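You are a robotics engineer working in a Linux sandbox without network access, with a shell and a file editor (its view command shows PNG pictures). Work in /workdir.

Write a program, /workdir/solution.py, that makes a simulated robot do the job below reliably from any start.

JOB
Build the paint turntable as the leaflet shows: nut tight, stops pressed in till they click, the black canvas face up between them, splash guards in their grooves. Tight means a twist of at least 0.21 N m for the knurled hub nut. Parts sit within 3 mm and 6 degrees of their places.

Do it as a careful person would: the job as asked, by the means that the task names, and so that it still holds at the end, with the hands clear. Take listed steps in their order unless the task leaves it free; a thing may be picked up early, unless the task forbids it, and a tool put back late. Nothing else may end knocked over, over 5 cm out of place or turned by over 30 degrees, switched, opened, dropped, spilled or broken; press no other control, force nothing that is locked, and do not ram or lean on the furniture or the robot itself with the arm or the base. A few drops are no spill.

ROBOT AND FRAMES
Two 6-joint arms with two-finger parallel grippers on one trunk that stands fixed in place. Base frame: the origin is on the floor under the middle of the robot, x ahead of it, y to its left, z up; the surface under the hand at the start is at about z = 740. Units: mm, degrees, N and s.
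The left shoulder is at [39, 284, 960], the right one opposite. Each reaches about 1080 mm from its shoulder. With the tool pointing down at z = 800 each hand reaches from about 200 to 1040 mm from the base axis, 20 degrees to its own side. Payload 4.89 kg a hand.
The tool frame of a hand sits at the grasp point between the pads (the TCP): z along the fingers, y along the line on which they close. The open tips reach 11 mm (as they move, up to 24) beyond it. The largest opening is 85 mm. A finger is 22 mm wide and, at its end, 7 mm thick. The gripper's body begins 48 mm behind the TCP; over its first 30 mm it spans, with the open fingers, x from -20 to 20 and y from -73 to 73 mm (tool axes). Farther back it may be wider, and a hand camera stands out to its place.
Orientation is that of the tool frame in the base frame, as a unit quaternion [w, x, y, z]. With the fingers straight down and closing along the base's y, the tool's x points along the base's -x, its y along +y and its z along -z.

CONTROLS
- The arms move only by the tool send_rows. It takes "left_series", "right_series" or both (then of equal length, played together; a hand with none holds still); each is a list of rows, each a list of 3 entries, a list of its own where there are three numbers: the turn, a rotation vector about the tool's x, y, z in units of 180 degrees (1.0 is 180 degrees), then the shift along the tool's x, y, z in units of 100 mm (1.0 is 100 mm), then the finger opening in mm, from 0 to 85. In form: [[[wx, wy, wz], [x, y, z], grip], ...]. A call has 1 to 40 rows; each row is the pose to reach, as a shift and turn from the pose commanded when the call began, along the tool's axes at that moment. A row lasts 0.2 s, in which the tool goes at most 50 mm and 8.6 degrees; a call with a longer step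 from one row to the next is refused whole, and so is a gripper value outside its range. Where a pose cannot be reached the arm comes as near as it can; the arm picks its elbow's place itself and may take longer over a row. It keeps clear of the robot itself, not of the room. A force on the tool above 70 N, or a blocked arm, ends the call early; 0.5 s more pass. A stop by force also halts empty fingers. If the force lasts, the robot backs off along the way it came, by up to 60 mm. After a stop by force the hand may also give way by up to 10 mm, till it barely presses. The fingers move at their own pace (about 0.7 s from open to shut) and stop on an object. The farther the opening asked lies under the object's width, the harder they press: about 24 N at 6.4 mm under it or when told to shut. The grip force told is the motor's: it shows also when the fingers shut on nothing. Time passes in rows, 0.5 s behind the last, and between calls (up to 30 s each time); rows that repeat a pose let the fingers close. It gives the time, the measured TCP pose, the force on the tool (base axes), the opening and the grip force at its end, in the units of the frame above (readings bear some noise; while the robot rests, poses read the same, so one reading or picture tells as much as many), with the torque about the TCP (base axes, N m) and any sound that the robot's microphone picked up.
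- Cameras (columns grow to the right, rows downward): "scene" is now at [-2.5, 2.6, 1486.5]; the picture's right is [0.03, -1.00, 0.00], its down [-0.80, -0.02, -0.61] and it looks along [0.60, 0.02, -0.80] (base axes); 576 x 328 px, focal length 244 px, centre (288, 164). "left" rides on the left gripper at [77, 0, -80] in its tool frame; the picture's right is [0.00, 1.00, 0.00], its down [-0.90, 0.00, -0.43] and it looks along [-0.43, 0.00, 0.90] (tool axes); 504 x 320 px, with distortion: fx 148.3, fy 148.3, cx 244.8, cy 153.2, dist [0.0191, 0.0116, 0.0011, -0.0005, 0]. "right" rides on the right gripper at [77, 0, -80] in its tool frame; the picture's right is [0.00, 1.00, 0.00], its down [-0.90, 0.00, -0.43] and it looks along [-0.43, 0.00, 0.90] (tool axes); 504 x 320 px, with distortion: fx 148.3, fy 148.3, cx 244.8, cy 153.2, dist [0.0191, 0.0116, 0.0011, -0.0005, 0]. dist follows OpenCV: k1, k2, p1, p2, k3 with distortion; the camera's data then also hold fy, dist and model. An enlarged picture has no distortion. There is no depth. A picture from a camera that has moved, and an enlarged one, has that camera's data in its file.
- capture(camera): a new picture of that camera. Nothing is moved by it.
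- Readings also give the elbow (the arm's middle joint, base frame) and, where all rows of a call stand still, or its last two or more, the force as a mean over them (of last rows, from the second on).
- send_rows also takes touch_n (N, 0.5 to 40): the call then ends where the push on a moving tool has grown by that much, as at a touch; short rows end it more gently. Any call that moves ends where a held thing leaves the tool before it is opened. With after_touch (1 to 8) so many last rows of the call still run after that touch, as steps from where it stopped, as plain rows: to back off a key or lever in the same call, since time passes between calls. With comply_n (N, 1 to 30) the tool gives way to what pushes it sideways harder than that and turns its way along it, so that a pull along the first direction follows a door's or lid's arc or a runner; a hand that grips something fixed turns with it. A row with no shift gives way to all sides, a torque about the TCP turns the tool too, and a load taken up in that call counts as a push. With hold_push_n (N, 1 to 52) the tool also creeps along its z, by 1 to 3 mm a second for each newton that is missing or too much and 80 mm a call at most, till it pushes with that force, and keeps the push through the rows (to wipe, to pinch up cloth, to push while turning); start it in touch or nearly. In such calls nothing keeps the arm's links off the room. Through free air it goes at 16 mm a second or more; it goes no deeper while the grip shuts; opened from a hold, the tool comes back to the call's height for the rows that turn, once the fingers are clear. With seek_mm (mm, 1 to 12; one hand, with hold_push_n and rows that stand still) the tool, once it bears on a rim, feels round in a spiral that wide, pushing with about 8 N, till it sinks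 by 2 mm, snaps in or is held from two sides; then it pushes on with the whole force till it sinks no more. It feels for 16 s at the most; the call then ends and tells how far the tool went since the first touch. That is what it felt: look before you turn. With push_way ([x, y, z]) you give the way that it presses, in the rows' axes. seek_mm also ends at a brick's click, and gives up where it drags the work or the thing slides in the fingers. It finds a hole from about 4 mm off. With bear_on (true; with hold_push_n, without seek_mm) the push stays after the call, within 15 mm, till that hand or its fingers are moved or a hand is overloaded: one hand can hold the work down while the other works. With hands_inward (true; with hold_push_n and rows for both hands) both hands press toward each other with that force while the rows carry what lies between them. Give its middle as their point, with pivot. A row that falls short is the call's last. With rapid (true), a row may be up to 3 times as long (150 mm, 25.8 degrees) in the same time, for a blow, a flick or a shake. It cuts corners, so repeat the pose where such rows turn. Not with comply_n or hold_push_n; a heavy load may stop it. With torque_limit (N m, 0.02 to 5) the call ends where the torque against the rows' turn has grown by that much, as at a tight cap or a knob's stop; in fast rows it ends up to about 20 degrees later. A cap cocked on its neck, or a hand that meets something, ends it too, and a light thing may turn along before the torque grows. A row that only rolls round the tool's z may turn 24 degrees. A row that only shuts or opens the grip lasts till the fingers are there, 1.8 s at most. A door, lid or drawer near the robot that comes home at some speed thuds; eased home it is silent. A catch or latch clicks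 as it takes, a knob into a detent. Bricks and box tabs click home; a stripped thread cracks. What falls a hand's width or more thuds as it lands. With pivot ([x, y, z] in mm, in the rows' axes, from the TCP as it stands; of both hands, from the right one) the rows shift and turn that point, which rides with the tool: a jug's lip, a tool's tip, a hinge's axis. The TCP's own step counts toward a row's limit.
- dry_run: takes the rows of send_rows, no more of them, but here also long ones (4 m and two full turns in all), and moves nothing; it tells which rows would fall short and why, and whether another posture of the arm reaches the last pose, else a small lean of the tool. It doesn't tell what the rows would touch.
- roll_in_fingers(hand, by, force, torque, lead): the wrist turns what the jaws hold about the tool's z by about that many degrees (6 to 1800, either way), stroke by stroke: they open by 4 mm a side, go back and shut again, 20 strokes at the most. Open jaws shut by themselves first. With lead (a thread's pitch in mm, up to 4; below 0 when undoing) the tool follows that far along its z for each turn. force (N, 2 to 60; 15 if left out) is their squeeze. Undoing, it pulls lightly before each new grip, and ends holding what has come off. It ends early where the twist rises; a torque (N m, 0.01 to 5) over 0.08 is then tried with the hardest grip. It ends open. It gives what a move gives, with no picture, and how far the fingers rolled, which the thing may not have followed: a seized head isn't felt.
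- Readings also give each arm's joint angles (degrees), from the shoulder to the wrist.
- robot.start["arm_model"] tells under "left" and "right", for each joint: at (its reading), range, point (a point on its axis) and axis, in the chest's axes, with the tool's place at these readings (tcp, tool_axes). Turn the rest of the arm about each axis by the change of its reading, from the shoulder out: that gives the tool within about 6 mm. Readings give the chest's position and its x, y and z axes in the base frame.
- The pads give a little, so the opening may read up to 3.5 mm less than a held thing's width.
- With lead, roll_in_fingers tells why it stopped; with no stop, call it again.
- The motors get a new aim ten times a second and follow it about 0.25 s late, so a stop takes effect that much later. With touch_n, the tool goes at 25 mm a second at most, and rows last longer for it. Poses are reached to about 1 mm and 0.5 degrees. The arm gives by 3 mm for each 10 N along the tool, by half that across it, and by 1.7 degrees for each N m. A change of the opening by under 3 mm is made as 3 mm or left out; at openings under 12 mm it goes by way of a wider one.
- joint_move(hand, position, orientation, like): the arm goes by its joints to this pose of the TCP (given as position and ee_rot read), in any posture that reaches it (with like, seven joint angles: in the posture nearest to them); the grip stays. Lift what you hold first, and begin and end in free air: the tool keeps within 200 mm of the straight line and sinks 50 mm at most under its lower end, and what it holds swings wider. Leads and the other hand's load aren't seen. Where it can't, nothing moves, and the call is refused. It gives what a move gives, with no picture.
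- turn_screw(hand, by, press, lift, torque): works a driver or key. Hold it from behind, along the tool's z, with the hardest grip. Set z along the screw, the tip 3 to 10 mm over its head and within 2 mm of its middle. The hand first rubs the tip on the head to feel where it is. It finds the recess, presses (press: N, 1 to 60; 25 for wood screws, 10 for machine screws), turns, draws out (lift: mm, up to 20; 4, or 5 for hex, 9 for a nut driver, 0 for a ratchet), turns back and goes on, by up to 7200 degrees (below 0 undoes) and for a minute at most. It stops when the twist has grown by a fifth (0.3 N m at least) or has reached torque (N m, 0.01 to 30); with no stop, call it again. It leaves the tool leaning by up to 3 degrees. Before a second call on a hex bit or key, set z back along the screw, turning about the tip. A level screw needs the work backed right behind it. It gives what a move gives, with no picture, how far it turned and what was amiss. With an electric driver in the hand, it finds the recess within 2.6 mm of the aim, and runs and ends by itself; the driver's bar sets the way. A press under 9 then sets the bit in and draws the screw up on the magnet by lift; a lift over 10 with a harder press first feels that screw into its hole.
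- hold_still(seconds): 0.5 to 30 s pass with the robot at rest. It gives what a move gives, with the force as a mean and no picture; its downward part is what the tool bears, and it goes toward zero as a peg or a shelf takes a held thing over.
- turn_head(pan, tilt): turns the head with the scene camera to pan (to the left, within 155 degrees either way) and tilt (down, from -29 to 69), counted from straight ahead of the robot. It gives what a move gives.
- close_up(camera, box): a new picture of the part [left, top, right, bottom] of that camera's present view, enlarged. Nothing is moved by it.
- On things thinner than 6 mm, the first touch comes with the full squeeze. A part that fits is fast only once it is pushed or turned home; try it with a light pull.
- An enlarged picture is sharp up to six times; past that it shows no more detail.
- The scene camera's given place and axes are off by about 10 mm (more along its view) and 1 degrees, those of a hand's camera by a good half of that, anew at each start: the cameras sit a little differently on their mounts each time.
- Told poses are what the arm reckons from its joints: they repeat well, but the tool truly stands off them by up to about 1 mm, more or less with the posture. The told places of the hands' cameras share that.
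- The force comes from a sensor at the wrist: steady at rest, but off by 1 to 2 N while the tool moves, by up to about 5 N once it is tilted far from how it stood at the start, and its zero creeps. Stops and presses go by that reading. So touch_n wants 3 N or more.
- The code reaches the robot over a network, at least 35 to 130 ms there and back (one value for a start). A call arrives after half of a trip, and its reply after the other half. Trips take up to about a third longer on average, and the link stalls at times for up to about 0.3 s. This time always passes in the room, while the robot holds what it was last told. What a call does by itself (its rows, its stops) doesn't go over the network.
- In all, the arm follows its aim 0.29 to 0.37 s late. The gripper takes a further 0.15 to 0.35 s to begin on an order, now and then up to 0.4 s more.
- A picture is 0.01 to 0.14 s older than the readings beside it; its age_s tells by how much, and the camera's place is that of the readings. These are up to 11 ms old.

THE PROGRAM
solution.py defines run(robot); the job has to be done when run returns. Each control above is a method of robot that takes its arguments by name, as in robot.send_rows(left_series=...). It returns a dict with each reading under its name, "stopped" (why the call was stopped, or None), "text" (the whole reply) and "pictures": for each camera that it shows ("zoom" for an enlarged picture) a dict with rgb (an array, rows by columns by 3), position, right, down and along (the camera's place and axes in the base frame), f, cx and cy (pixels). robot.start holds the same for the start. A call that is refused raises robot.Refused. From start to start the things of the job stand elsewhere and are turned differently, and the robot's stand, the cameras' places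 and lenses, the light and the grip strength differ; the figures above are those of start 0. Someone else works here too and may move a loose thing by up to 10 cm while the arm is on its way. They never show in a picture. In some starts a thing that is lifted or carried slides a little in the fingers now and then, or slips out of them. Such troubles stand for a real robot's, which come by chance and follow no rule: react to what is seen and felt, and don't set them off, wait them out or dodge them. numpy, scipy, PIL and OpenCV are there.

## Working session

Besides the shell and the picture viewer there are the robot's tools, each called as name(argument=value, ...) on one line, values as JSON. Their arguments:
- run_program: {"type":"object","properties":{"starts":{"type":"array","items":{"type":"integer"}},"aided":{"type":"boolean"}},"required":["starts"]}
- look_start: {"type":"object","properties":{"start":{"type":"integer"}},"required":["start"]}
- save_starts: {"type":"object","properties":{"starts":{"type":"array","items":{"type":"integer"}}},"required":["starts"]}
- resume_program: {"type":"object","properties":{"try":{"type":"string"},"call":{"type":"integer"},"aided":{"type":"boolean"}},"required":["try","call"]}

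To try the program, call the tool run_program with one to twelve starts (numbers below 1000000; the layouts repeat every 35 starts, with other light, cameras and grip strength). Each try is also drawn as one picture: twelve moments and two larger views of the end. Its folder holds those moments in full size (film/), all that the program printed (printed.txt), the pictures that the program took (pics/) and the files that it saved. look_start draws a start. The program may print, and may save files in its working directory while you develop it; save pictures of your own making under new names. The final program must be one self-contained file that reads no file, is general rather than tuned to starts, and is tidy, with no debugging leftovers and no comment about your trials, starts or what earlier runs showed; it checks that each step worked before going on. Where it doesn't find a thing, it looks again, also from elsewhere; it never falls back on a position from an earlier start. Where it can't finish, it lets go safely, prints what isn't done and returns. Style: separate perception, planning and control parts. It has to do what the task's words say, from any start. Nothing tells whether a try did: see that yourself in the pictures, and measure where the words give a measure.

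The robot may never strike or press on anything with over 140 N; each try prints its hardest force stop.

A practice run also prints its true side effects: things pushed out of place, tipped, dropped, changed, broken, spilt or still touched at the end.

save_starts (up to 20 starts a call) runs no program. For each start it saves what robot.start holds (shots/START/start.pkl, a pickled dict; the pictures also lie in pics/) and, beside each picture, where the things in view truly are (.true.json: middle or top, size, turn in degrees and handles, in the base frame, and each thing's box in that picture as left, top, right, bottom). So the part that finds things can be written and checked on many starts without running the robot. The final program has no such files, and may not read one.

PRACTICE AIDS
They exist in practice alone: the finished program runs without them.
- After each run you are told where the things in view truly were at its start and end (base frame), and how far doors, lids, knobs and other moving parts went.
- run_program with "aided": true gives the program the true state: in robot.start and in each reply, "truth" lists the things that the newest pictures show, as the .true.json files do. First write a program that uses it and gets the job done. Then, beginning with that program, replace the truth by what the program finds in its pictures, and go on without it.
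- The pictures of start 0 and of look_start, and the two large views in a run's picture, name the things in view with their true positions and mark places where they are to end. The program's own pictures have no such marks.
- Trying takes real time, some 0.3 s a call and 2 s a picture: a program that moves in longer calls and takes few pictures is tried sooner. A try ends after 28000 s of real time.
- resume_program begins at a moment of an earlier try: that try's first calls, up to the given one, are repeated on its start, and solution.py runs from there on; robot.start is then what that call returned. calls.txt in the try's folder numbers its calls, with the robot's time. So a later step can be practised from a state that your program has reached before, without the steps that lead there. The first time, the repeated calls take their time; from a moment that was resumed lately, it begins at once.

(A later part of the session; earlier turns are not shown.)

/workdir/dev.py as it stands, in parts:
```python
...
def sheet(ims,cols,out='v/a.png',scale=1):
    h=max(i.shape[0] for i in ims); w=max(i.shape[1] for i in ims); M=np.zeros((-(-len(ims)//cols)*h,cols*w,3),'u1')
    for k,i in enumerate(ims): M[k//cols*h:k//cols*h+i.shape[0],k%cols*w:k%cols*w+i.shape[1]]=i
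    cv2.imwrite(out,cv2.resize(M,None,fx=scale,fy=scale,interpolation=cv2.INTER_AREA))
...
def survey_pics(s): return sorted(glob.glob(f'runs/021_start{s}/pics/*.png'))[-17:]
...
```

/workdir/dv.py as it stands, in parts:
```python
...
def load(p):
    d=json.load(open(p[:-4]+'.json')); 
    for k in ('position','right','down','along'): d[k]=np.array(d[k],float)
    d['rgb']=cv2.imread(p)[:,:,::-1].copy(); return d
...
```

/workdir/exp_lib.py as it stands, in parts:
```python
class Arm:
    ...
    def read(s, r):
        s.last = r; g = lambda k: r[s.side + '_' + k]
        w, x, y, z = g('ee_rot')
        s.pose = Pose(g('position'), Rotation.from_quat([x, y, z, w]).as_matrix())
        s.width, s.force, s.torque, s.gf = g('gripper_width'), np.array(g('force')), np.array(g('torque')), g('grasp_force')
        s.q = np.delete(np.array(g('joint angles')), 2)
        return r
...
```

```bash
cd /workdir; cat src/f_plan.py
```

```text
# ======================================================================================
# Planning: the bench as it is known, free paths, grasps and viewpoints
# ======================================================================================

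PARKED = {"left": tool_down((340, 510, 1100)), "right": tool_down((340, -510, 1150))}
OTHER = {"left": "right", "right": "left"}
HAND_CAMERA = Pose((77, 0, -80), rot(-25.35 * EY) @ rot(90 * EZ))
LINK_MARGIN, ARM_MARGIN, TRAVEL_MARGIN = 12.0, 10.0, 14.0


class Setback(Exception):
    """A step went wrong in a way that is worth another try."""


class Bench:
    """The things found so far and the holders they came in."""

    def __init__(self):
        self.things, self.holders = [], []
        self.base = self.leaflet = None

    def all(self, shape):
        return [t for t in self.things if t.shape is shape]

    def solids(self, without=()):
        things = [t for t in (self.base, self.leaflet, *self.things) if t and t not in without]
        return [s for t in things for s in t.solids()] + self.holders

    def obstacles(self, without=()):
        """The solids, the table, and the ground behind the leaflet, which no camera surveys."""
        behind = [slab(216, 152, -150, 6).placed(LEAFLET.solids[0].pose).grown(4),
                  block((-250, -600, 0), (250, -150, 275)), block((325, -600, 0), (700, -45, 200))]
        table = block((150, -1500, TABLE_Z - 100), (2000, 1500, TABLE_Z))
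        return [table, *(s.placed(self.leaflet.pose) for s in behind), *self.solids(without)]

    def move(self, thing, pose):
        """Puts a thing at a pose, with all that is mounted on it."""
        change = pose @ thing.pose.inv()
        for rider in {thing, *(t for t in self.things if t.rides_on(thing))}:
            rider.pose = change @ rider.pose

    def add_holders(self):
        """Adds the strips, the rack and the block in which the small parts, guards and canvas stand."""
        for shape, beyond, half_width, top in ((WASHER, 22, 17, 6), (STOP, 30, 17, 14), (GUARD, 20, 68, 28)):
            places = np.array([t.pose.p for t in self.all(shape)])
            first, last = max(itertools.product(places, places), key=lambda pair: np.linalg.norm(pair[0] - pair[1]))
            row = upright(*(first + last)[:2] / 2, TABLE_Z, bearing_of(last - first))
            self.holders.append(slab(np.linalg.norm(last - first) / 2 + beyond, half_width, 0, top).placed(row))
        self.holders += [drum(7, -18, 0).placed(t.pose) for t in self.all(WASHER)]
        self.holders += [slab(x, y, -40, 0).placed(self.all(CANVAS)[0].pose) for x, y in ((72, 33), (33, 72))]


def arm_balls(side, q, opening):
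    return np.vstack([link_balls(side, q), placed_balls(gripper_balls(opening), tool_pose(side, q))])


def load_balls(shape, pose_in_tool):
    points = np.vstack([thinned(shape.edges, 90)[:, :3], shape.edges[shape.edges[:, 2].argmin(), :3]])
    points = np.vstack([points, *(s.pose(-s.half[2] * EZ) for s in shape.solids)])
    return np.c_[pose_in_tool(points), np.zeros(len(points))]


def hand_balls(opening, shape=None, pose_in_tool=None):
    """Balls in the tool frame that cover the gripper and what it holds."""
    return np.vstack([gripper_balls(opening), *([load_balls(shape, pose_in_tool)] if shape else [])])


class Space:
    """The room that one arm has between solids and the balls of the other arm."""

    def __init__(self, side, solids, other_arm):
        self.side, self.solid_list, self.solids, self.other_arm = side, solids, Solids(solids), other_arm

    def gaps(self, q, body):
        """How far the arm with this hand keeps from each solid, and from the other arm."""
        links = link_balls(self.side, q) + vec(0, 0, 0, LINK_MARGIN)
        balls = np.vstack([links, placed_balls(body, tool_pose(self.side, q))])
        apart = cdist(balls[:, :3], self.other_arm[:, :3]) - balls[:, 3:] - self.other_arm[:, 3]
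        return np.r_[(self.solids.distances(balls[:, :3]) - balls[:, 3]).min(axis=1), apart.min() - ARM_MARGIN]

    def joints(self, tool):
        q = solve_joints(self.side, tool)
        return q if joints_allowed(q) else None

    def cost(self, tool, body, least_gap=-0.4):
        """How cramped a tool pose is; infinite if it is out of reach or touches something."""
        q = self.joints(tool)
        if q is None:
            return math.inf
        gaps = self.gaps(q, body)
        if gaps.min() < least_gap:
            return math.inf
        room = np.r_[q - JOINT_LOW, JOINT_HIGH - q]
        return np.exp(-gaps / 7).sum() + 0.7 * np.exp(-room / 9).sum() + 0.1 * (q[5] / 90) ** 2

    def line_cost(self, tools, body, least_gap=-0.4):
        """The mean cost along straight moves through some tool poses."""
        costs = [self.cost(tools[0], body, least_gap)]
        for a, b in zip(tools, tools[1:]):
            count = max(1, math.ceil(a.gap(b)[0] / 22))
            for k in range(count):
                if costs[-1] < math.inf:
                    costs.append(self.cost(a.toward(b, (k + 1) / count), body, least_gap))
            if costs[-1] == math.inf or np.abs(self.joints(a) - self.joints(b)).max() > 60:
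                return math.inf
        return np.mean(costs)

    def raised(self, tool, z):
        """Joint angles with the tool as it is turned but at a height, drawn toward the shoulder as reach requires."""
        inward = unit(flat(SHOULDER * MIRROR[self.side] - tool.p))
        options = (self.joints(tool.at_height(max(z, tool.p[2])).shifted(10 * k * inward)) for k in range(25))
        return next((q for q in options if q is not None), None)

    def route(self, start, goal, body, upside=None):
        """Joint angles to pass on the way to a tool pose; upside is the tool's direction that has to stay up."""
        end, here = self.joints(goal), tool_pose(self.side, start)
        if end is None:
            raise Setback(f"the {self.side} arm does not reach {goal.p.round()}")
        ends = np.minimum(self.gaps(start, body), self.gaps(end, body))

        def free(a, b, margin):
            count = 2 + int(np.abs((b - a) * vec(1, 1, 0.7, 0.4, 0.4, 0.2)).sum() / 1.2)
            for t in sorted(np.linspace(0, 1, count), key=lambda t: (t * 7.3) % 1):
                q = a + t * (b - a)
                if np.any(self.gaps(q, body) < np.minimum(margin, ends - 1.0)):
                    return False
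                if upside is not None and (tool_pose(self.side, q).R @ upside)[2] < 0.85:
                    return False
            return True

        heights = [z for z in range(int(min(here.p[2], goal.p[2])) + 30, 1300, 35)]
        lifts = [[self.raised(here, z), self.raised(goal, z)] for z in heights]
        detours = [[a, self.joints(here.toward(goal, 0.5).shifted(vec(dx, dy, 0)).at_height(z)), b]
                   for (a, b), z in zip(lifts[2::2], heights[2::2]) for dx in (0, -150) for dy in (150, -150, 0)]
        for margin in (TRAVEL_MARGIN, TRAVEL_MARGIN / 3):
            for vias in ([], *lifts, *detours):
                stations = [start, *vias, end]
                if all(q is not None for q in vias) and all(free(a, b, margin) for a, b in zip(stations, stations[1:])):
                    return stations[1:]
        raise Setback(f"no free path for the {self.side} arm to {goal.p.round()}")

    def seen_share(self, tool, points, opening, carried=()):
        """The share of the points that the hand's camera would see from a tool pose."""
        camera = tool @ HAND_CAMERA
        q = camera.inv()(points)
        inside = (np.abs(q[:, 0]) < 1.4 * q[:, 2]) & (np.abs(q[:, 1]) < 0.9 * q[:, 2])
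        own = [s.placed(tool) for s in (*gripper_blockers(opening), *carried)]
        return (inside & unhidden(camera.p, points, [*own, *self.solid_list])).mean()

    def viewpoint(self, tools, points, body, opening, carried=()):
        """Of some tool poses, the earlier ones preferred, a free one that shows the points well."""
        best, best_score = None, -math.inf
        for rank, tool in enumerate(tools):
            score = self.seen_share(tool, points, opening, carried) - 0.3 * rank / len(tools)
            if score > best_score:
                score -= 0.05 * self.cost(tool, body, 8.0)
                if score > best_score:
                    best, best_score = tool, score
        if best is None:
            raise Setback(f"no free viewpoint for the {self.side} hand")
        return best


def poses_around(tool):
    """Poses near a tool pose and turned like it, the nearest first."""
    shifts = [vec(x, y, z) for x in range(-30, 151, 30) for y in (0, 40, -40, 75, -75) for z in (0, 35, 70)]
    ahead = upright(0, 0, 0, bearing_of(-tool.R[:, 0])).R
    return [tool.shifted(ahead @ s) for s in sorted(shifts, key=np.linalg.norm)]


def poses_facing(point, distance, yaw=0.0, lean=0.0):
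    """Tool poses whose camera looks at a point from about this distance, turn and lean, the closest to these first."""
    options = itertools.product(range(-180, 180, 30), (0, 12, 24, 36), (0, 40, 90))
    poses = []
    for turn, more_lean, farther in sorted(options, key=lambda o: abs(o[0]) / 60 + o[1] / 12 + o[2] / 50):
        tool = tool_down((0, 0, 0), yaw + turn, lean + more_lean)
        camera = point - (distance + farther) * (tool.R @ unit(vec(-0.14, 0, 1)))
        poses.append(tool.shifted(camera - tool(HAND_CAMERA.p)))
    return poses


class Grasp:
    """A way to hold a thing: the tool's pose in the thing's frame as it closes and once it has lifted.

    The hand comes from back, opened to wide; drop is how far over a floor the thing is let go, for the fingertips' sake.
    """

    def __init__(self, tool, width, wide, back, cost=0.0, lifted=None, drop=0.0):
        self.tool, self.width, self.wide, self.back, self.cost = tool, width, wide, back, cost
        self.lifted, self.drop = lifted or tool, drop
        self.release = min(wide, width + 11)


def tips_at(point, tool, width):
    """The tool so shifted that its fingertips, shut on this width, end at a point."""
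    return Pose(point - tool.R[:, 2] * tip_reach(width), tool.R)


def round_grasps(width, tips, leans, rise):
    """Across a round thing, the fingertips this high over its foot."""
    grasps = []
    for yaw, lean, gap in itertools.product(range(0, 360, 15), leans, (13, 7)):
        corner = 11 * abs(math.sin(math.radians(lean)))
        height = tips + corner if tips > 0 else tips
        grasps.append(Grasp(tips_at(height * EZ, tool_down(EZ, yaw, lean), width), width, width + gap, rise * EZ,
                            abs(lean) / 25 + (13 - gap) / 10, drop=max(0.0, 1 + corner - height) * (tips < 0)))
    return grasps


def bar_grasps():
    grasps = []
    for yaw, offset, lean, roll in itertools.product((0, 180), (50, 65, 80, -50), (0, 10, 20, 30, 40), (0, 12, -12)):
        tool = tool_down(EZ, yaw, lean).turned(roll * EX)
        tips = (2 + 11 * math.sin(math.radians(lean)) + abs(roll) / 3) * EZ - offset * heading(yaw)
        lifted = tips_at(tips, tool_down(EZ, yaw, lean), 24)
        cost = lean / 50 + abs(roll) / 8 + abs(offset - 50) / 200
        grasps += [Grasp(tips_at(tips, tool, 24), 24, wide, -45 * tool.R[:, 2], cost + (38 - wide) / 10, lifted)
                   for wide in (38, 32)]
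    return grasps


def guard_grasps():
    return [Grasp(tips_at(71 * EZ - 17 * heading(yaw), tool_down(EZ, yaw, lean), 5), 5, 22, 50 * EZ, abs(lean) / 15)
            for yaw in (0, 180) for lean in (0, 12, -12)]


def canvas_grasps():
    """From the side near a corner, where the canvas overhangs its block; it swings level with the pads as it lifts."""
    grasps = []
    for edge, corner, skew, pitch, side in itertools.product(QUARTERS, (50, -50), range(-40, 41, 10),
                                                             (4, 8, 12, 16, 20), (1, -1)):
        tips, yaw = upright(0, 0, 0, edge)((-55, corner, 9)), edge + skew
        tool = tips_at(tips + pitch / 3 * EZ, tool_level(EZ, yaw, pitch, side), 18)
        grasps.append(Grasp(tool, 18, 52, -45 * heading(yaw), abs(skew) / 80 + pitch / 30,
                            tips_at(tips, tool_level(EZ, yaw, 0, side), 18)))
    return grasps


GRASPS = {WASHER: round_grasps(34, -5, (0, 8, 16), 45), BEARING: round_grasps(40, 2, (0, 15, -15), 45),
          HUB: round_grasps(56, 6, (0, 15, -15, 30), 68), NUT: round_grasps(32, 2, (0, 15, -15), 45),
          STOP: round_grasps(26, 1.5, (0,), 45), ORANGE_BAR: bar_grasps(), GREEN_BAR: bar_grasps(),
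          GUARD: guard_grasps(), CANVAS: canvas_grasps()}


class Seat:
    """Where a thing belongs on its parent.

    The poses are equally good and in the parent's frame; entry is how far above them the thing comes free;
    marks are points of the parent that a camera has to see to tell where the seat is.
    """

    def __init__(self, parent, poses, entry, marks):
        self.parent, self.poses, self.entry, self.marks = parent, poses, entry, marks

    def places(self):
        return [self.parent.pose @ p for p in self.poses]

    def nearest(self, pose):
        return min(self.places(), key=lambda p: sum(p.gap(pose)))


def any_turn(x, z):
    return [upright(x, 0, z, yaw) for yaw in range(0, 360, 15)]


def way_out(space, thing, grasp):
    """Tool poses that lift a grasped thing free: straight up, or else sideways first. None if there are none."""
    tool = thing.pose @ grasp.tool
    body = hand_balls(grasp.width, thing.shape, grasp.tool.inv())
    rise = {GUARD: 112.0, HUB: 35.0}.get(thing.shape, 45.0)
    first = tool.raised({GUARD: 25.0, STOP: 14.0}.get(thing.shape, 7.0))
    slides = [d * heading(yaw) for d in (15, 40, 70, 110) for yaw in range(0, 360, 30)]
    for slide in (0 * EX, *slides):
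        path = [first, first.shifted(slide), tool.shifted(slide).raised(rise)]
        if space.line_cost(path, body, 0.9) < math.inf:
            return path
    return None


def best_place(space, grasp, places, entry):
    """The cost of the least cramped of some places for a thing in this grasp, and that place."""
    shut, options = gripper_balls(grasp.width), [(math.inf, 0)]
    tools = [place.raised(grasp.drop) @ grasp.lifted for place in places]
    rough = [space.cost(tool, shut) for tool in tools]
    for k in (k for k in np.argsort(rough)[:3] if rough[k] < math.inf):
        away = tools[k].shifted(places[k].R @ grasp.back)
        options.append((space.line_cost([tools[k], tools[k].raised(entry + 12 - grasp.drop)], shut)
                        + 0.5 * space.line_cost([tools[k], away], gripper_balls(grasp.release)), k))
    cost, k = min(options)
    return cost, places[k]


def grasp_plans(spaces, thing, places, entry):
    """Ways (space, grasp, place) to move a thing to one of some places with one grasp, the best first."""
    options, plans = [], []
    for (space, bias), grasp in itertools.product(spaces, GRASPS[thing.shape]):
        cost = space.cost(thing.pose @ grasp.tool, gripper_balls(grasp.wide))
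        if cost < math.inf:
            options.append((cost + bias + grasp.cost, len(options), space, grasp))
    for cost, rank, space, grasp in sorted(options):
        tool = thing.pose @ grasp.tool
        hover = tool.shifted(thing.pose.R @ grasp.back)
        cost += 0.5 * space.line_cost([tool, hover], gripper_balls(grasp.wide))
        if cost < math.inf:
            place_cost, place = best_place(space, grasp, places, entry)
            if place_cost < math.inf and way_out(space, thing, grasp):
                cost += 1.5 * (1 - space.seen_share(hover, thing.pose(thing.shape.core), grasp.wide))
                plans.append((cost + place_cost, rank, space, grasp, place))
        if len(plans) >= 14:
            break
    return [plan[2:] for plan in sorted(plans)]
```

```bash
cd /workdir; cat src/g_control.py src/h_look.py dev_tail.py dev.py t8.py
```

```text
# ======================================================================================
# Control: the hands
# ======================================================================================

class Slipped(Setback):
    """The held thing has left the fingers."""


class Link:
    """The robot's calls and its latest readings."""

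    def __init__(self, robot):
        self.robot, self.readings = robot, dict(robot.start)

    def call(self, name, **arguments):
        try:
            reply = getattr(self.robot, name)(**arguments)
        except self.robot.Refused as refusal:
            raise Setback(f"{name} was refused: {refusal}") from refusal
        self.readings.update(reply)
        return reply

    def enlarge(self, camera, lens, place, points, margin):
        """A picture from a camera at a place, enlarged to show some points with a margin in mm round them."""
        q = place.inv()(points)
        depth, size = np.maximum(q[:, 2:], 30), vec(*lens["rgb"].shape[1::-1])
        pixels = vec(lens["cx"], lens["cy"]) + lens["f"] * q[:, :2] / depth
        pad = 1.25 * margin * lens["f"] / depth
        low, high = np.clip((pixels - pad).min(axis=0), 0, size), np.clip((pixels + pad).max(axis=0), 0, size)
        half = size / 2 * np.clip(((high - low) / size).max(), 1 / 6, 0.9)
        middle = np.clip((low + high) / 2, half + 0.01, size - half - 0.01)
        return self.call("close_up", camera=camera, box=[*map(float, middle - half), *map(float, middle + half)])[
            "pictures"]["zoom"]


def paced(path, step, turn):
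    """Poses along path(t) for t up to 1, eased in and out, at most step and turn apart."""
    fine = np.linspace(0, 1, 25)
    poses = [path(t) for t in fine]
    length = np.cumsum([0, *(1e-6 + (a.gap(b) / vec(step, turn)).max() for a, b in zip(poses, poses[1:]))])
    u = np.linspace(0, 1, 1 + math.ceil(1.5 * length[-1]))[1:]
    return [path(t) for t in np.interp((3 - 2 * u) * u * u * length[-1], length, fine)]


class Hand:
    """One arm with its gripper and camera. load is the thing it holds, hold that thing's pose in the tool frame."""

    def __init__(self, link, side):
        self.link, self.side, self.lens = link, side, link.readings["pictures"][side]
        self.grip, self.mount, self.brightness = 85.0, Pose(), None
        self.load = self.hold = None

    def reading(self, name):
        return self.link.readings[f"{self.side}_{name}"]

    @property
    def pose(self):
        w, x, y, z = self.reading("ee_rot")
        return Pose(self.reading("position"), Rotation.from_quat([x, y, z, w]).as_matrix())

    @property
    def joints(self):
        read = np.delete(self.reading("joint angles"), 2)
        solved = solve_joints(self.side, self.pose, near_roll=read[5])
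        return solved if solved is not None and np.abs(solved - read).max() < 8 else read

    @property
    def width(self):
        return float(np.clip(self.reading("gripper_width"), 0, 85))

    def balls(self):
        """Balls in the tool frame that cover the gripper, as it is and as it is told to be, and its load."""
        if self.load:
            return hand_balls(round(self.width), self.load.shape, self.hold)
        return np.vstack([gripper_balls(opening) for opening in {round(self.width), round(self.grip)}])

    def rows(self, poses):
        here = self.pose.inv()
        return [[(rotvec_of(d.R) / 180).tolist(), (d.p / 100).tolist(), float(self.grip)]
                for d in (here @ pose for pose in poses)]

    def play(self, poses, **options):
        """Moves through the poses, a row each. Tells whether a touch that was asked for ended the move."""
        while poses:
            here = self.pose
            count = next((k for k, pose in enumerate(poses[:40]) if here.gap(pose)[1] > 165), 40)
            if np.any(here.gap(poses[0]) > vec(49, 8.4)):
                poses, count = paced(lambda t: here.toward(poses[0], t), 20, 4) + poses[1:], 1
            stopped = self.link.call("send_rows", **{f"{self.side}_series": self.rows(poses[:count])}, **options)["stopped"]
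            poses = poses[count:]
            if self.load:
                self.load.pose = self.pose @ self.hold
            if stopped and "left the tool" in stopped:
                self.load = None
                raise Slipped(f"what the {self.side} hand held slipped out")
            if stopped and "as much as was asked" in stopped:
                return True
            if stopped:
                raise Setback(stopped)
        return False

    def legs(self, poses, step, turn):
        ends = [self.pose, *poses]
        return [p for a, b in zip(ends, poses) for p in paced(functools.partial(a.toward, b), step, turn)]

    def go(self, *poses, step=30.0, turn=6.0):
        """Moves in straight lines."""
        self.play(self.legs(poses, step, turn))

    def sweep(self, stations, step, turn):
        """Moves by way of some joint angles."""
        poses = []
        for a, b in zip([self.joints, *stations], stations):
            poses += paced(lambda t: tool_pose(self.side, a + t * (b - a)), step, turn)
        self.play(poses)

    def settle(self, pose, within_mm=0.35, within_degrees=0.2):
        """Moves to a pose nearby and corrects what the arm fell short of it."""
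        for _ in range(4):
            if np.all(self.pose.gap(pose) < vec(within_mm, within_degrees)):
                return
            self.go(pose)
        if np.any(self.pose.gap(pose) > vec(3, 2)):
            raise Setback(f"the {self.side} hand does not get to {pose.p.round()}")

    def feel(self, pose, force, step=4.0):
        """Moves toward a pose till something pushes back; gives the way that was left, 0 without a touch."""
        here = self.pose
        count = 1 + int(max(here.gap(pose) / vec(step, 4.0)))
        touched = self.play([here.toward(pose, (k + 1) / count) for k in range(count)], touch_n=force)
        return max(0.0, (pose.p - self.pose.p) @ unit(pose.p - here.p)) if touched else 0.0

    def jaws(self, opening):
        self.grip = opening
        self.play([self.pose])

    def let_go(self, opening):
        self.load = None
        self.jaws(opening)

    def blockers(self):
        return [s.placed(self.pose) for s in gripper_blockers(self.width)]

    def look(self, points, margin):
        picture = self.link.enlarge(self.side, self.lens, self.pose @ HAND_CAMERA @ self.mount, points, margin)
        return View(picture, self.mount, self.blockers(), self.brightness)


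class Rig:
    """Both hands, moving among the things on the bench."""

    def __init__(self, robot):
        self.link, self.bench = Link(robot), Bench()
        self.hands = {side: Hand(self.link, side) for side in OTHER}

    def space(self, hand, without=(), other_at=None):
        """The room of a hand, with the other one where it is or, if given, at another pose."""
        other = self.hands[OTHER[hand.side]]
        q = other.joints if other_at is None else solve_joints(other.side, other_at)
        return Space(hand.side, self.bench.obstacles([hand.load, *without]), arm_balls(other.side, q, round(other.width)))

    def space_alone(self, hand, without=()):
        return self.space(hand, without, PARKED[OTHER[hand.side]])

    def travel(self, hand, goal):
        if np.all(hand.pose.gap(goal) < vec(2, 1)):
            return
        upside = hand.hold.R[:, 2] if hand.load else None
        stations = self.space(hand).route(hand.joints, goal, hand.balls(), upside)
        hand.sweep(stations, *((28, 4) if hand.load and hand.load.shape is CANVAS else (44, 7.8)))
        hand.settle(goal, 2.5, 1.2)

    def park(self, hand):
        self.travel(hand, PARKED[hand.side])

    def give_room(self, hand):
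        """Parks the other hand."""
        self.park(self.hands[OTHER[hand.side]])

    def move_to_see(self, hand, tools, points, without=()):
        """Moves to the best of some tool poses for a view of the points."""
        carried = [s.placed(hand.hold) for s in hand.load.shape.solids] if hand.load else []
        space = self.space(hand)
        space.solid_list = self.bench.solids([hand.load, *without]) + self.hands[OTHER[hand.side]].blockers()
        self.travel(hand, space.viewpoint(tools, points, hand.balls(), hand.width if hand.load else hand.grip, carried))

    def play_both(self, poses):
        """Moves both hands together through their poses; gives the reply."""
        reply = self.link.call("send_rows", **{f"{side}_series": self.hands[side].rows(poses[side]) for side in poses})
        if reply["stopped"]:
            raise Setback(reply["stopped"])
        return reply


# ======================================================================================
# Perception with the moving cameras
# ======================================================================================

# how many there are of each part, and how high over the table each stands in its holder
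STOCK = {GUARD: (4, 6), CANVAS: (1, 40), ORANGE_BAR: (1, 0), GREEN_BAR: (1, 0), HUB: (1, 0), STOP: (4, 14),
         WASHER: (2, 18), BEARING: (1, 0), NUT: (1, 0)}
FOUND, CONFIRMED = 0.6, 0.48
SPINDLE_TIP, STUD_TIP = ring(5, SPINDLE_TOP)[::4, :3], ring(5, STUD_TOP)[::4, :3]
HEIGHT_FREE = vec(FREE, FREE, 5.0, 1.5, 1.5, FREE)


class Missing(Exception):
    """Something that the job needs cannot be found or done."""


def best(fits):
    return max(fits, key=lambda fit: fit.merit, default=None)


class Lookout:
    """Finds the things, and keeps what the bench knows of them true."""

    def __init__(self, rig):
        self.rig, self.bench, self.link = rig, rig.bench, rig.link

    def look(self, hand, points, margin):
        view = hand.look(points, margin)
        view.blockers += self.rig.hands[OTHER[hand.side]].blockers()
        return view

    def overview(self):
        """Finds the base and the leaflet roughly with the head's camera."""
        rough, found = vec(FREE, FREE, 15, 1.5, 1.5, FREE), {}
        for pan, tilt in ((-8, 48), (-28, 48), (12, 48), (-8, 36), (-8, 60)):
            self.link.call("turn_head", pan=pan, tilt=tilt)
            lens = self.link.call("capture", camera="scene")["pictures"]["scene"]
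            camera = View(lens).camera
            middle = camera.p + camera.R[:, 2] * (TABLE_Z - camera.p[2]) / camera.R[2, 2]
            view = View(self.link.enlarge("scene", lens, camera, middle[None] + 60 * EZ, 270))
            for shape, turn in ((BASE, 45), (LEAFLET, 20)):
                fit = best(search(view, shape, upright(*middle), 420, turn, 3, rough))
                if shape not in found and fit and fit.merit > FOUND and fit.shown > 0.7:
                    found[shape] = Thing(shape, fit.pose.levelled().at_height(TABLE_Z))
            if len(found) == 2:
                self.bench.base, self.bench.leaflet = found[BASE], found[LEAFLET]
                return
        raise Missing("the base or the leaflet is not to be seen")

    def calibrate(self, hand):
        """Learns how the hand's camera sits on its mount, from views of the bare base from afar and from near."""
        base = self.bench.base
        self.rig.give_room(hand)
        hand.grip = 85.0
        for _ in range(4):
            try:
                far = [self.view_base(hand, yaw) for yaw in (0, -90)]
                hand.mount, pose, agreement = mount_error(far, base.pose)
                base.pose = pose.levelled().at_height(TABLE_Z)
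                near = [self.view_spindle(hand, yaw) for yaw in (-110, -20, 70)]
                mount, pose, agreement = mount_error(far + near, base.pose)
                if agreement > 0.7:
                    hand.mount, base.pose = mount, pose.levelled().at_height(TABLE_Z)
                    return
            except Setback as setback:
                print(f"calibrating again: {setback}")
            hand.mount = Pose()
        raise Missing(f"the {hand.side} camera's views of the base do not agree")

    def view_base(self, hand, yaw):
        base = self.bench.base
        corners = base.pose(np.array([(*c, POST_TOP) for c in rectangle(125, 125)]))
        for margin, reach in ((15, 45), (110, 140), (110, 140)):
            self.rig.move_to_see(hand, poses_facing(base.pose.p, 365, yaw)[:12], corners[:, :] + EZ)
            view = self.look(hand, corners, margin)
            fit = best(f for dz in range(-28, 29, 8) for f in search(view, BASE, base.pose.raised(dz), reach,
                                                                     reach / 5, 1, UNSURE))
            if fit and fit.merit > FOUND:
                moved = np.linalg.norm(flat(fit.pose.p - base.pose.p))
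                base.pose = fit.pose.levelled().at_height(TABLE_Z)
                if moved < 45 and margin < 50:
                    hand.brightness = view.brightness
                    return fit.matches[0]
                return self.view_base(hand, yaw)
        raise Setback("the base is not where it was seen")

    def view_spindle(self, hand, yaw):
        base = self.bench.base
        self.rig.travel(hand, tool_down(base.pose.p + 10 * heading(yaw) + 125 * EZ, yaw))
        view = self.look(hand, base.pose(SPINDLE_TIP), 12)
        fit = refine([view], BASE, base.pose, vec(5, 5, 0.5, 0.01, 0.01, 0.01))
        if fit.support < 0.7:
            raise Setback("the spindle is not where it was seen")
        return fit.matches[0]

    def measure_leaflet(self, hand):
        leaflet = self.bench.leaflet
        board = leaflet.pose(LEAFLET.edges[::6, :3])
        for distance, turn in ((470, 0), (520, 20), (520, -20)):
            tools = poses_facing(board.mean(axis=0), distance, leaflet.pose.yaw - 90 + turn, 48)
            self.rig.move_to_see(hand, tools[:12], board + 5 * leaflet.pose.R[:, 1])
            fit = best(search(self.look(hand, board, 35), LEAFLET, leaflet.pose, 45, 6, 2, others=self.bench.base.solids()))
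            if fit and fit.merit > CONFIRMED:
                leaflet.pose = fit.pose.levelled().at_height(TABLE_Z)
                return
        raise Missing("the leaflet is not where the head's camera saw it")

    def bench_views(self, hand):
        """Views of the table, one after the other: before and behind the base first, then all round it."""
        spots = [(-295, -40), (300, -40), (0, 120), (-295, -250), (-295, 130), (300, 130), (300, -200), (0, -100)]
        for yaw, (x, y) in itertools.product((0, -60), spots):
            point = self.bench.base.pose.p + vec(x, y, 0)
            area = point + np.array([(*c, 1) for c in rectangle(150, 200)])
            try:
                self.rig.move_to_see(hand, poses_facing(point, 350, yaw), point[None] + 130 * EZ)
            except Setback:
                continue
            yield self.look(hand, area, 0), point

    def sightings(self, view, shape, near, floor, reach, but=None):
        """Fits that could be a thing of this shape which is not yet known, or is the one thing left out."""
        others = self.bench.solids([but])
        fits = search(view, shape, upright(*near[:2], floor), reach, count=2 + STOCK[shape][0], others=others)
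        return [fit for fit in fits if fit.merit > FOUND and fit.shown > 0.5]

    def is_vacant(self, shape, pose, but=None):
        known = [s for t in (self.bench.base, self.bench.leaflet, *self.bench.things) if t is not but for s in t.solids()]
        inner = np.vstack([shape.spots, shape.core]) - 0.8 * EZ
        return Solids(known).distances(pose(inner)).min() > -0.5

    def take_stock(self, hand):
        """Finds all parts of the kit, looking from more and more places till none is missing."""
        seen = []

        def missing():
            return [shape for shape, (count, _) in STOCK.items() if len(self.bench.all(shape)) < count]

        for number, (view, point) in enumerate(self.bench_views(hand)):
            seen += [(fit, shape) for shape in missing()
                     for fit in self.sightings(view, shape, point, TABLE_Z + STOCK[shape][1], 340)]
            if number >= 2:
                for fit, shape in sorted(seen, key=lambda s: -s[0].merit * min(1.0, s[0].shown / 0.85)):
                    pose = fit.pose.levelled().at_height(TABLE_Z + STOCK[shape][1])
                    if shape in missing() and self.is_vacant(shape, pose) and self.is_in_sight(fit, shape):
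                        self.bench.things.append(Thing(shape, pose))
                if not missing():
                    self.bench.add_holders()
                    return
        raise Missing("not found: " + ", ".join(shape.name for shape in missing()))

    def is_in_sight(self, fit, shape):
        return fit.matches[0].view.shows(fit.pose(shape.spots), self.bench.solids()).mean() > 0.4

    def sight(self, hand, thing, marks=None, spread=RESTING, reach=10.0, turn=8.0):
        """A fit of a thing near where it is believed to be, from where the hand is; None if it is not there."""
        points = thing.pose(thing.shape.edges[::3, :3] if marks is None else marks)
        others = self.bench.solids([thing])
        camera = (hand.pose @ HAND_CAMERA).p
        plain = unhidden(camera, points, hand.blockers())
        view = self.look(hand, points[plain] if plain.sum() > 3 else points, reach)
        fit = refine([view], thing.shape, thing.pose, spread, others)
        if fit.merit < 0.7:
            fit = best([fit, *search(view, thing.shape, thing.pose, reach, turn, 2, spread, others)])
        return fit if fit.merit > CONFIRMED else None

    def update(self, hand, thing, marks=None, spread=RESTING, reach=10.0, turn=8.0):
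        """Corrects the place of a thing that stands level; tells whether it was seen."""
        fit = self.sight(hand, thing, marks, spread, reach, turn)
        if fit:
            self.bench.move(thing, fit.pose.levelled().at_height(thing.pose.p[2]))
        return bool(fit)

    def find_base(self, hand):
        """Looks for the base from above, after it was not where it had been."""
        base = self.bench.base
        for yaw in (0, -90, 60):
            corners = base.pose(np.array([(*c, POST_TOP + 1) for c in rectangle(125, 125)]))
            self.rig.move_to_see(hand, poses_facing(base.pose.p, 365, yaw), corners)
            others = self.bench.solids([base, *(t for t in self.bench.things if t.rides_on(base))])
            fit = best(search(self.look(hand, corners, 100), BASE, base.pose, 140, 45, 3, RESTING, others))
            if fit and fit.support > CONFIRMED:
                self.bench.move(base, fit.pose.levelled().at_height(TABLE_Z))
                return
        raise Missing("the base is gone")

    def find_again(self, hand, thing):
        """Looks for a part round its last place, then all over the bench."""
        last, base = thing.pose.p.copy(), self.bench.base
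        thing.parent, hand.grip = None, 85.0

        def views():
            for yaw in (0, -90, 90):
                point = vec(*last[:2], TABLE_Z)
                self.rig.move_to_see(hand, poses_facing(point, 300, yaw), point[None] + 120 * EZ, [thing])
                yield self.look(hand, point[None], 135), point
            yield from self.bench_views(hand)

        floors = {TABLE_Z, TABLE_Z + PLATE_TOP, TABLE_Z + STOCK[thing.shape][1]}
        for view, point in views():
            fits = []
            for floor in floors:
                for fit in self.sightings(view, thing.shape, point, floor, 280, thing):
                    on_base = np.abs(base.pose.inv()(fit.pose.p)[:2]).max() < 134
                    if on_base == (floor == TABLE_Z + PLATE_TOP) and self.is_vacant(thing.shape, fit.pose, thing):
                        fits.append((fit.merit, floor, fit.pose))
            if fits:
                _, floor, pose = max(fits, key=lambda f: f[0])
                thing.pose = pose.levelled().at_height(floor)
                return
        raise Missing(f"the {thing.shape.name} is gone or lies so that it cannot be taken")

    def measure_load(self, hand):
        """Measures how the held thing sits in the fingers."""
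        thing, tool = hand.load, hand.pose
        points = thing.pose(thing.shape.crest[:, :3])
        near = np.linalg.norm(points - tool.p, axis=1) < {GUARD: 110, ORANGE_BAR: 100, GREEN_BAR: 100}.get(thing.shape, 60)
        view = self.look(hand, points[near], 8)
        spread = vec(4.0, 0.4, 2.0, 0.3, 4.0, 3.0 if thing.shape is HUB else 0.5)
        fit = refine([view], thing.shape, thing.pose, spread, (), 2.0, tool.R)
        if fit.merit < 0.65:
            guesses = (thing.pose.turned(tilt * tool.R[:, 1], tool(20 * EZ)).shifted(tool.R @ vec(x, 0, z))
                       for tilt in (0, 6, -6, 14, -14) for x in (0, 3, -3) for z in (0, 3, 7))
            fit = best([fit, *(refine([view], thing.shape, g, spread, (), 2.5, tool.R) for g in guesses)])
        if fit.merit < CONFIRMED:
            raise Setback(f"the {thing.shape.name} does not sit in the fingers as it should")
        thing.pose, hand.hold = fit.pose, tool.inv() @ fit.pose


def run(robot):
    rig=Rig(robot); look=Lookout(rig); L,R=rig.hands['left'],rig.hands['right']
    np.set_printoptions(precision=2,suppress=True,linewidth=160)
    for h in (R,L):
        h.go(h.pose.at_height(max(1130,h.pose.p[2])))
        h.sweep([solve_joints(h.side,PARKED[h.side])],44,7.8)
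    look.overview(); b=rig.bench; print('rough',b.base.pose.p,b.base.pose.yaw,b.leaflet.pose.p,b.leaflet.pose.yaw)
    look.calibrate(L); print('cal',L.mount.p,rotvec_of(L.mount.R),b.base.pose.p,b.base.pose.yaw)
    try: look.measure_leaflet(L); print('leaflet',b.leaflet.pose.p,b.leaflet.pose.yaw)
    except Missing as e: print(e)
    P=b.leaflet.pose
    for p,d,yaw,lean in (((330,-100,80),450,-90,45),((330,-150,80),400,-50,35),((-220,-150,100),400,-90,30),((0,-300,200),450,-90,30)):
        try: rig.move_to_see(L,poses_facing(P(p),d,yaw,lean),P(p)[None]+150*EZ); L.look(P(p)[None],200)
        except Setback as e: print(e)
    look.take_stock(L); print([(t.shape.name[:5],*t.pose.p[:2].round().tolist()) for t in b.things])
    look.calibrate(R); print('cal',R.mount.p,rotvec_of(R.mount.R),b.base.pose.p,b.base.pose.yaw, rig.link.readings['time_s'])
import glob,json,os,sys,time
exec(''.join(open('src/'+f).read() for f in sorted(os.listdir('src')) if f[0] in 'abcdef'))
np.set_printoptions(precision=2,suppress=True,linewidth=160)
def pic(p):
    d=json.load(open(p[:-4]+'.json')); d['rgb']=cv2.imread(p)[:,:,::-1].copy(); return d
CAM=Pose((77,0,-80),np.c_[[0,1,0],[-.9037,0,-.4282],[-.4282,0,.9037]])
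def hand_view(p,w=85,corr=Pose()):
    v=View(pic(p),corr); tool=v.told@CAM.inv(); v.tool=tool; v.blockers=[s.placed(tool) for s in gripper_blockers(w)]; return v
def draw(view,items,scale=2):
    im=cv2.resize((view.rgb[:,:,::-1]*255).astype('u1'),None,fx=scale,fy=scale,interpolation=cv2.INTER_CUBIC)
    for shape,pose,*o in items:
        m=Match(view,shape,pose,o[0] if o else [],1.5)
        for p,off,w in zip(view.project(pose(m.points)),m.offsets,m.weights):
            good=w>.5 and abs(off)<1.2
            cv2.circle(im,tuple(int(round((c+.5)*scale*4-2)) for c in p),4,(0,255,255) if good else (255,0,255),-1,cv2.LINE_AA,2)
    return im
def sheet(ims,cols,out='v/a.png',scale=1):
    h=max(i.shape[0] for i in ims); w=max(i.shape[1] for i in ims); M=np.zeros((-(-len(ims)//cols)*h,cols*w,3),'u1')
    for k,i in enumerate(ims): M[k//cols*h:k//cols*h+i.shape[0],k%cols*w:k%cols*w+i.shape[1]]=i
    cv2.imwrite(out,cv2.resize(M,None,fx=scale,fy=scale,interpolation=cv2.INTER_AREA))
from truth_list import truth
def T(s,name): return [t for t in truth(s%35) if name in t['name']]
def survey_pics(s): return sorted(glob.glob(f'runs/021_start{s}/pics/*.png'))[-17:]
STARTS=[0,1,5,8,9,12,15,17,45]
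exec(open('dev.py').read())
for s in STARTS:
    sc=View(pic(survey_pics(s)[1])); t=T(s,'primed')[0]['centre']; t0=time.time()
    f=search(sc,LEAFLET,upright(680,-100,740),420,20,3,vec(50,50,15,1.5,1.5,50))
    print(s,[((x.pose.p-vec(t[0]-1025,t[1]-20,0)).round(),round(x.pose.yaw,1),round(x.support,2),round(x.colour,2),round(x.shown,2)) for x in f[:2]],'%.1f'%(time.time()-t0))
    if s==9: sheet([draw(sc,[(LEAFLET,f[0].pose)])],1)
```

```bash
cd /workdir; python3 - <<'E'
exec(open('dev.py').read())
ims=[cv2.imread(survey_pics(s)[1]) for s in (0,1,9,12)]
print([i.shape for i in ims])
sheet(ims,2,scale=1.3)
E
```

```text
[(328, 576, 3), (328, 576, 3), (328, 576, 3), (328, 576, 3)]
```

View /workdir/v/a.png

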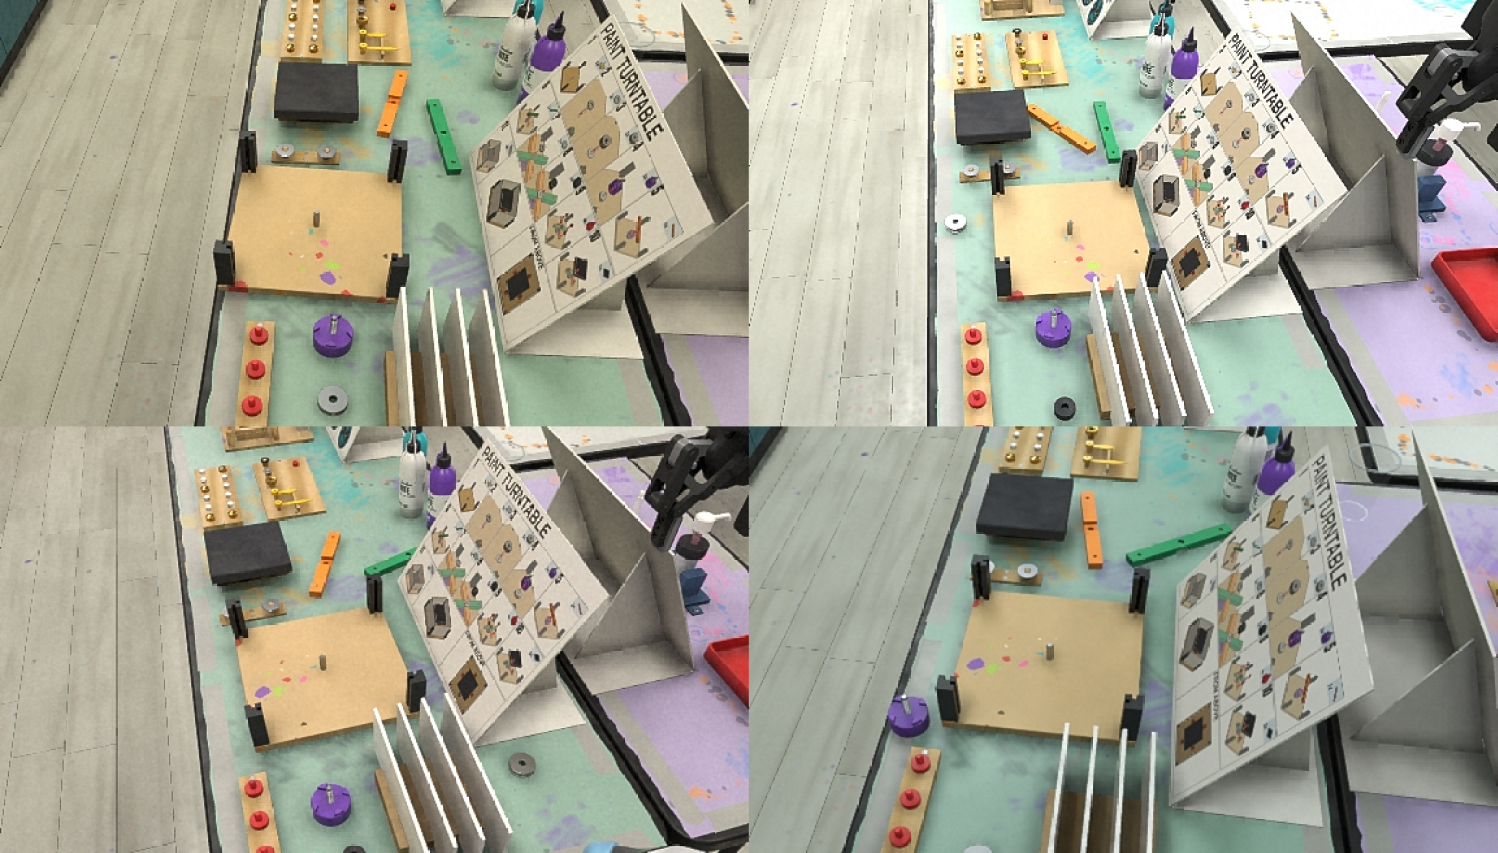

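```bash
cd /workdir; python3 - <<'E'
exec(open('dev.py').read())
import pickle
cal=pickle.load(open('cal.pkl','rb')); print(type(cal), list(cal.keys())[:6] if isinstance(cal,dict) else cal[:1]); 
k=list(cal.keys())[0]; print(cal[k])
ims=[cv2.resize(cv2.imread(p),(504,320)) for p in survey_pics(0)]
sheet(ims,4,scale=0.9)
E
cat t1.py
```

```text
<class 'dict'> [(0, 'left'), (0, 'right'), (1, 'left'), (1, 'right'), (5, 'left'), (5, 'right')]
(array([ 4.23, -3.75,  4.28]), array([[ 1.  , -0.01, -0.01],
       [ 0.01,  1.  ,  0.01],
       [ 0.01, -0.01,  1.  ]]), array([713.26,  10.47, 740.  ]), array([[ 1.  ,  0.05,  0.  ],
       [-0.05,  1.  ,  0.  ],
       [-0.  , -0.  ,  1.  ]]))
exec(open('dev.py').read())
import pickle
out={}
for s in STARTS:
    P=survey_pics(s); b=T(s,'turntable base')[0]; B=upright(*b['centre'][:2],740,wrap(b['yaw'],90))
    G=B.shifted(vec(15,-12,0))
    for side,ids in (('left',[5,8,9,10,11]),('right',[12,13,14,15,16])):
        V=[hand_view(P[i]) for i in ids]; t0=time.time()
        F=[max((f for dz in (-24,-16,-8,0,8,16,24) for f in search(v,BASE,G.raised(dz),45,6,1,UNSURE)),key=lambda f:f.merit) for v in V[:2]]
        c,pose,w=mount_error([x.matches[0] for x in F],upright(*F[0].pose.p[:2],740,F[0].pose.yaw))
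        for v in V: v.camera=v.told@c
        F2=[refine([v],BASE,pose,vec(5,5,.5,.01,.01,.01),capture=2.5) for v in V[2:]]
        M=[x.matches[0] for x in F+F2]
        c2,pose2,w2=mount_error(M,pose)
        out[s,side]=(c2.p,c2.R,pose2.p,pose2.R)
        rms=[np.sqrt(np.average(np.clip(m.errors(pose2,m.view.told@c2),-2,2)**2,weights=m.weights*(abs(m.offsets)<1))) for m in M]
        # focal test
        f0=[v.f for v in V]
        def res(x):
            for v,f in zip(V,f0): v.f=f*(1+x[12]/100); v.centre=v.c0+x[13:15]
            return np.concatenate([m.errors(nudged(pose2,x[:6]),m.view.told@nudged(c2,x[6:12]))*np.sqrt(m.weights*min(1,30/m.count)*(abs(m.offsets)<1))/(.4*m.tolerance) for m in M]+[x[:6]/RESTING,x[6:12]/vec(5,5,12,.6,.6,.6),x[12:13]/5,x[13:]/.001])
        for v in V: v.c0=v.centre
        x=least_squares(res,np.zeros(15)).x
        print(s,side[0],[round(x.support,2) for x in F+F2],c2.p,rotvec_of(c2.R),pose2.p-B.p,'%.2f %.2f'%(wrap(pose2.yaw,90),w2),np.array(rms),'df%% %.2f'%x[12],'%.1fs'%(time.time()-t0))
pickle.dump(out,open('cal.pkl','wb'))
```

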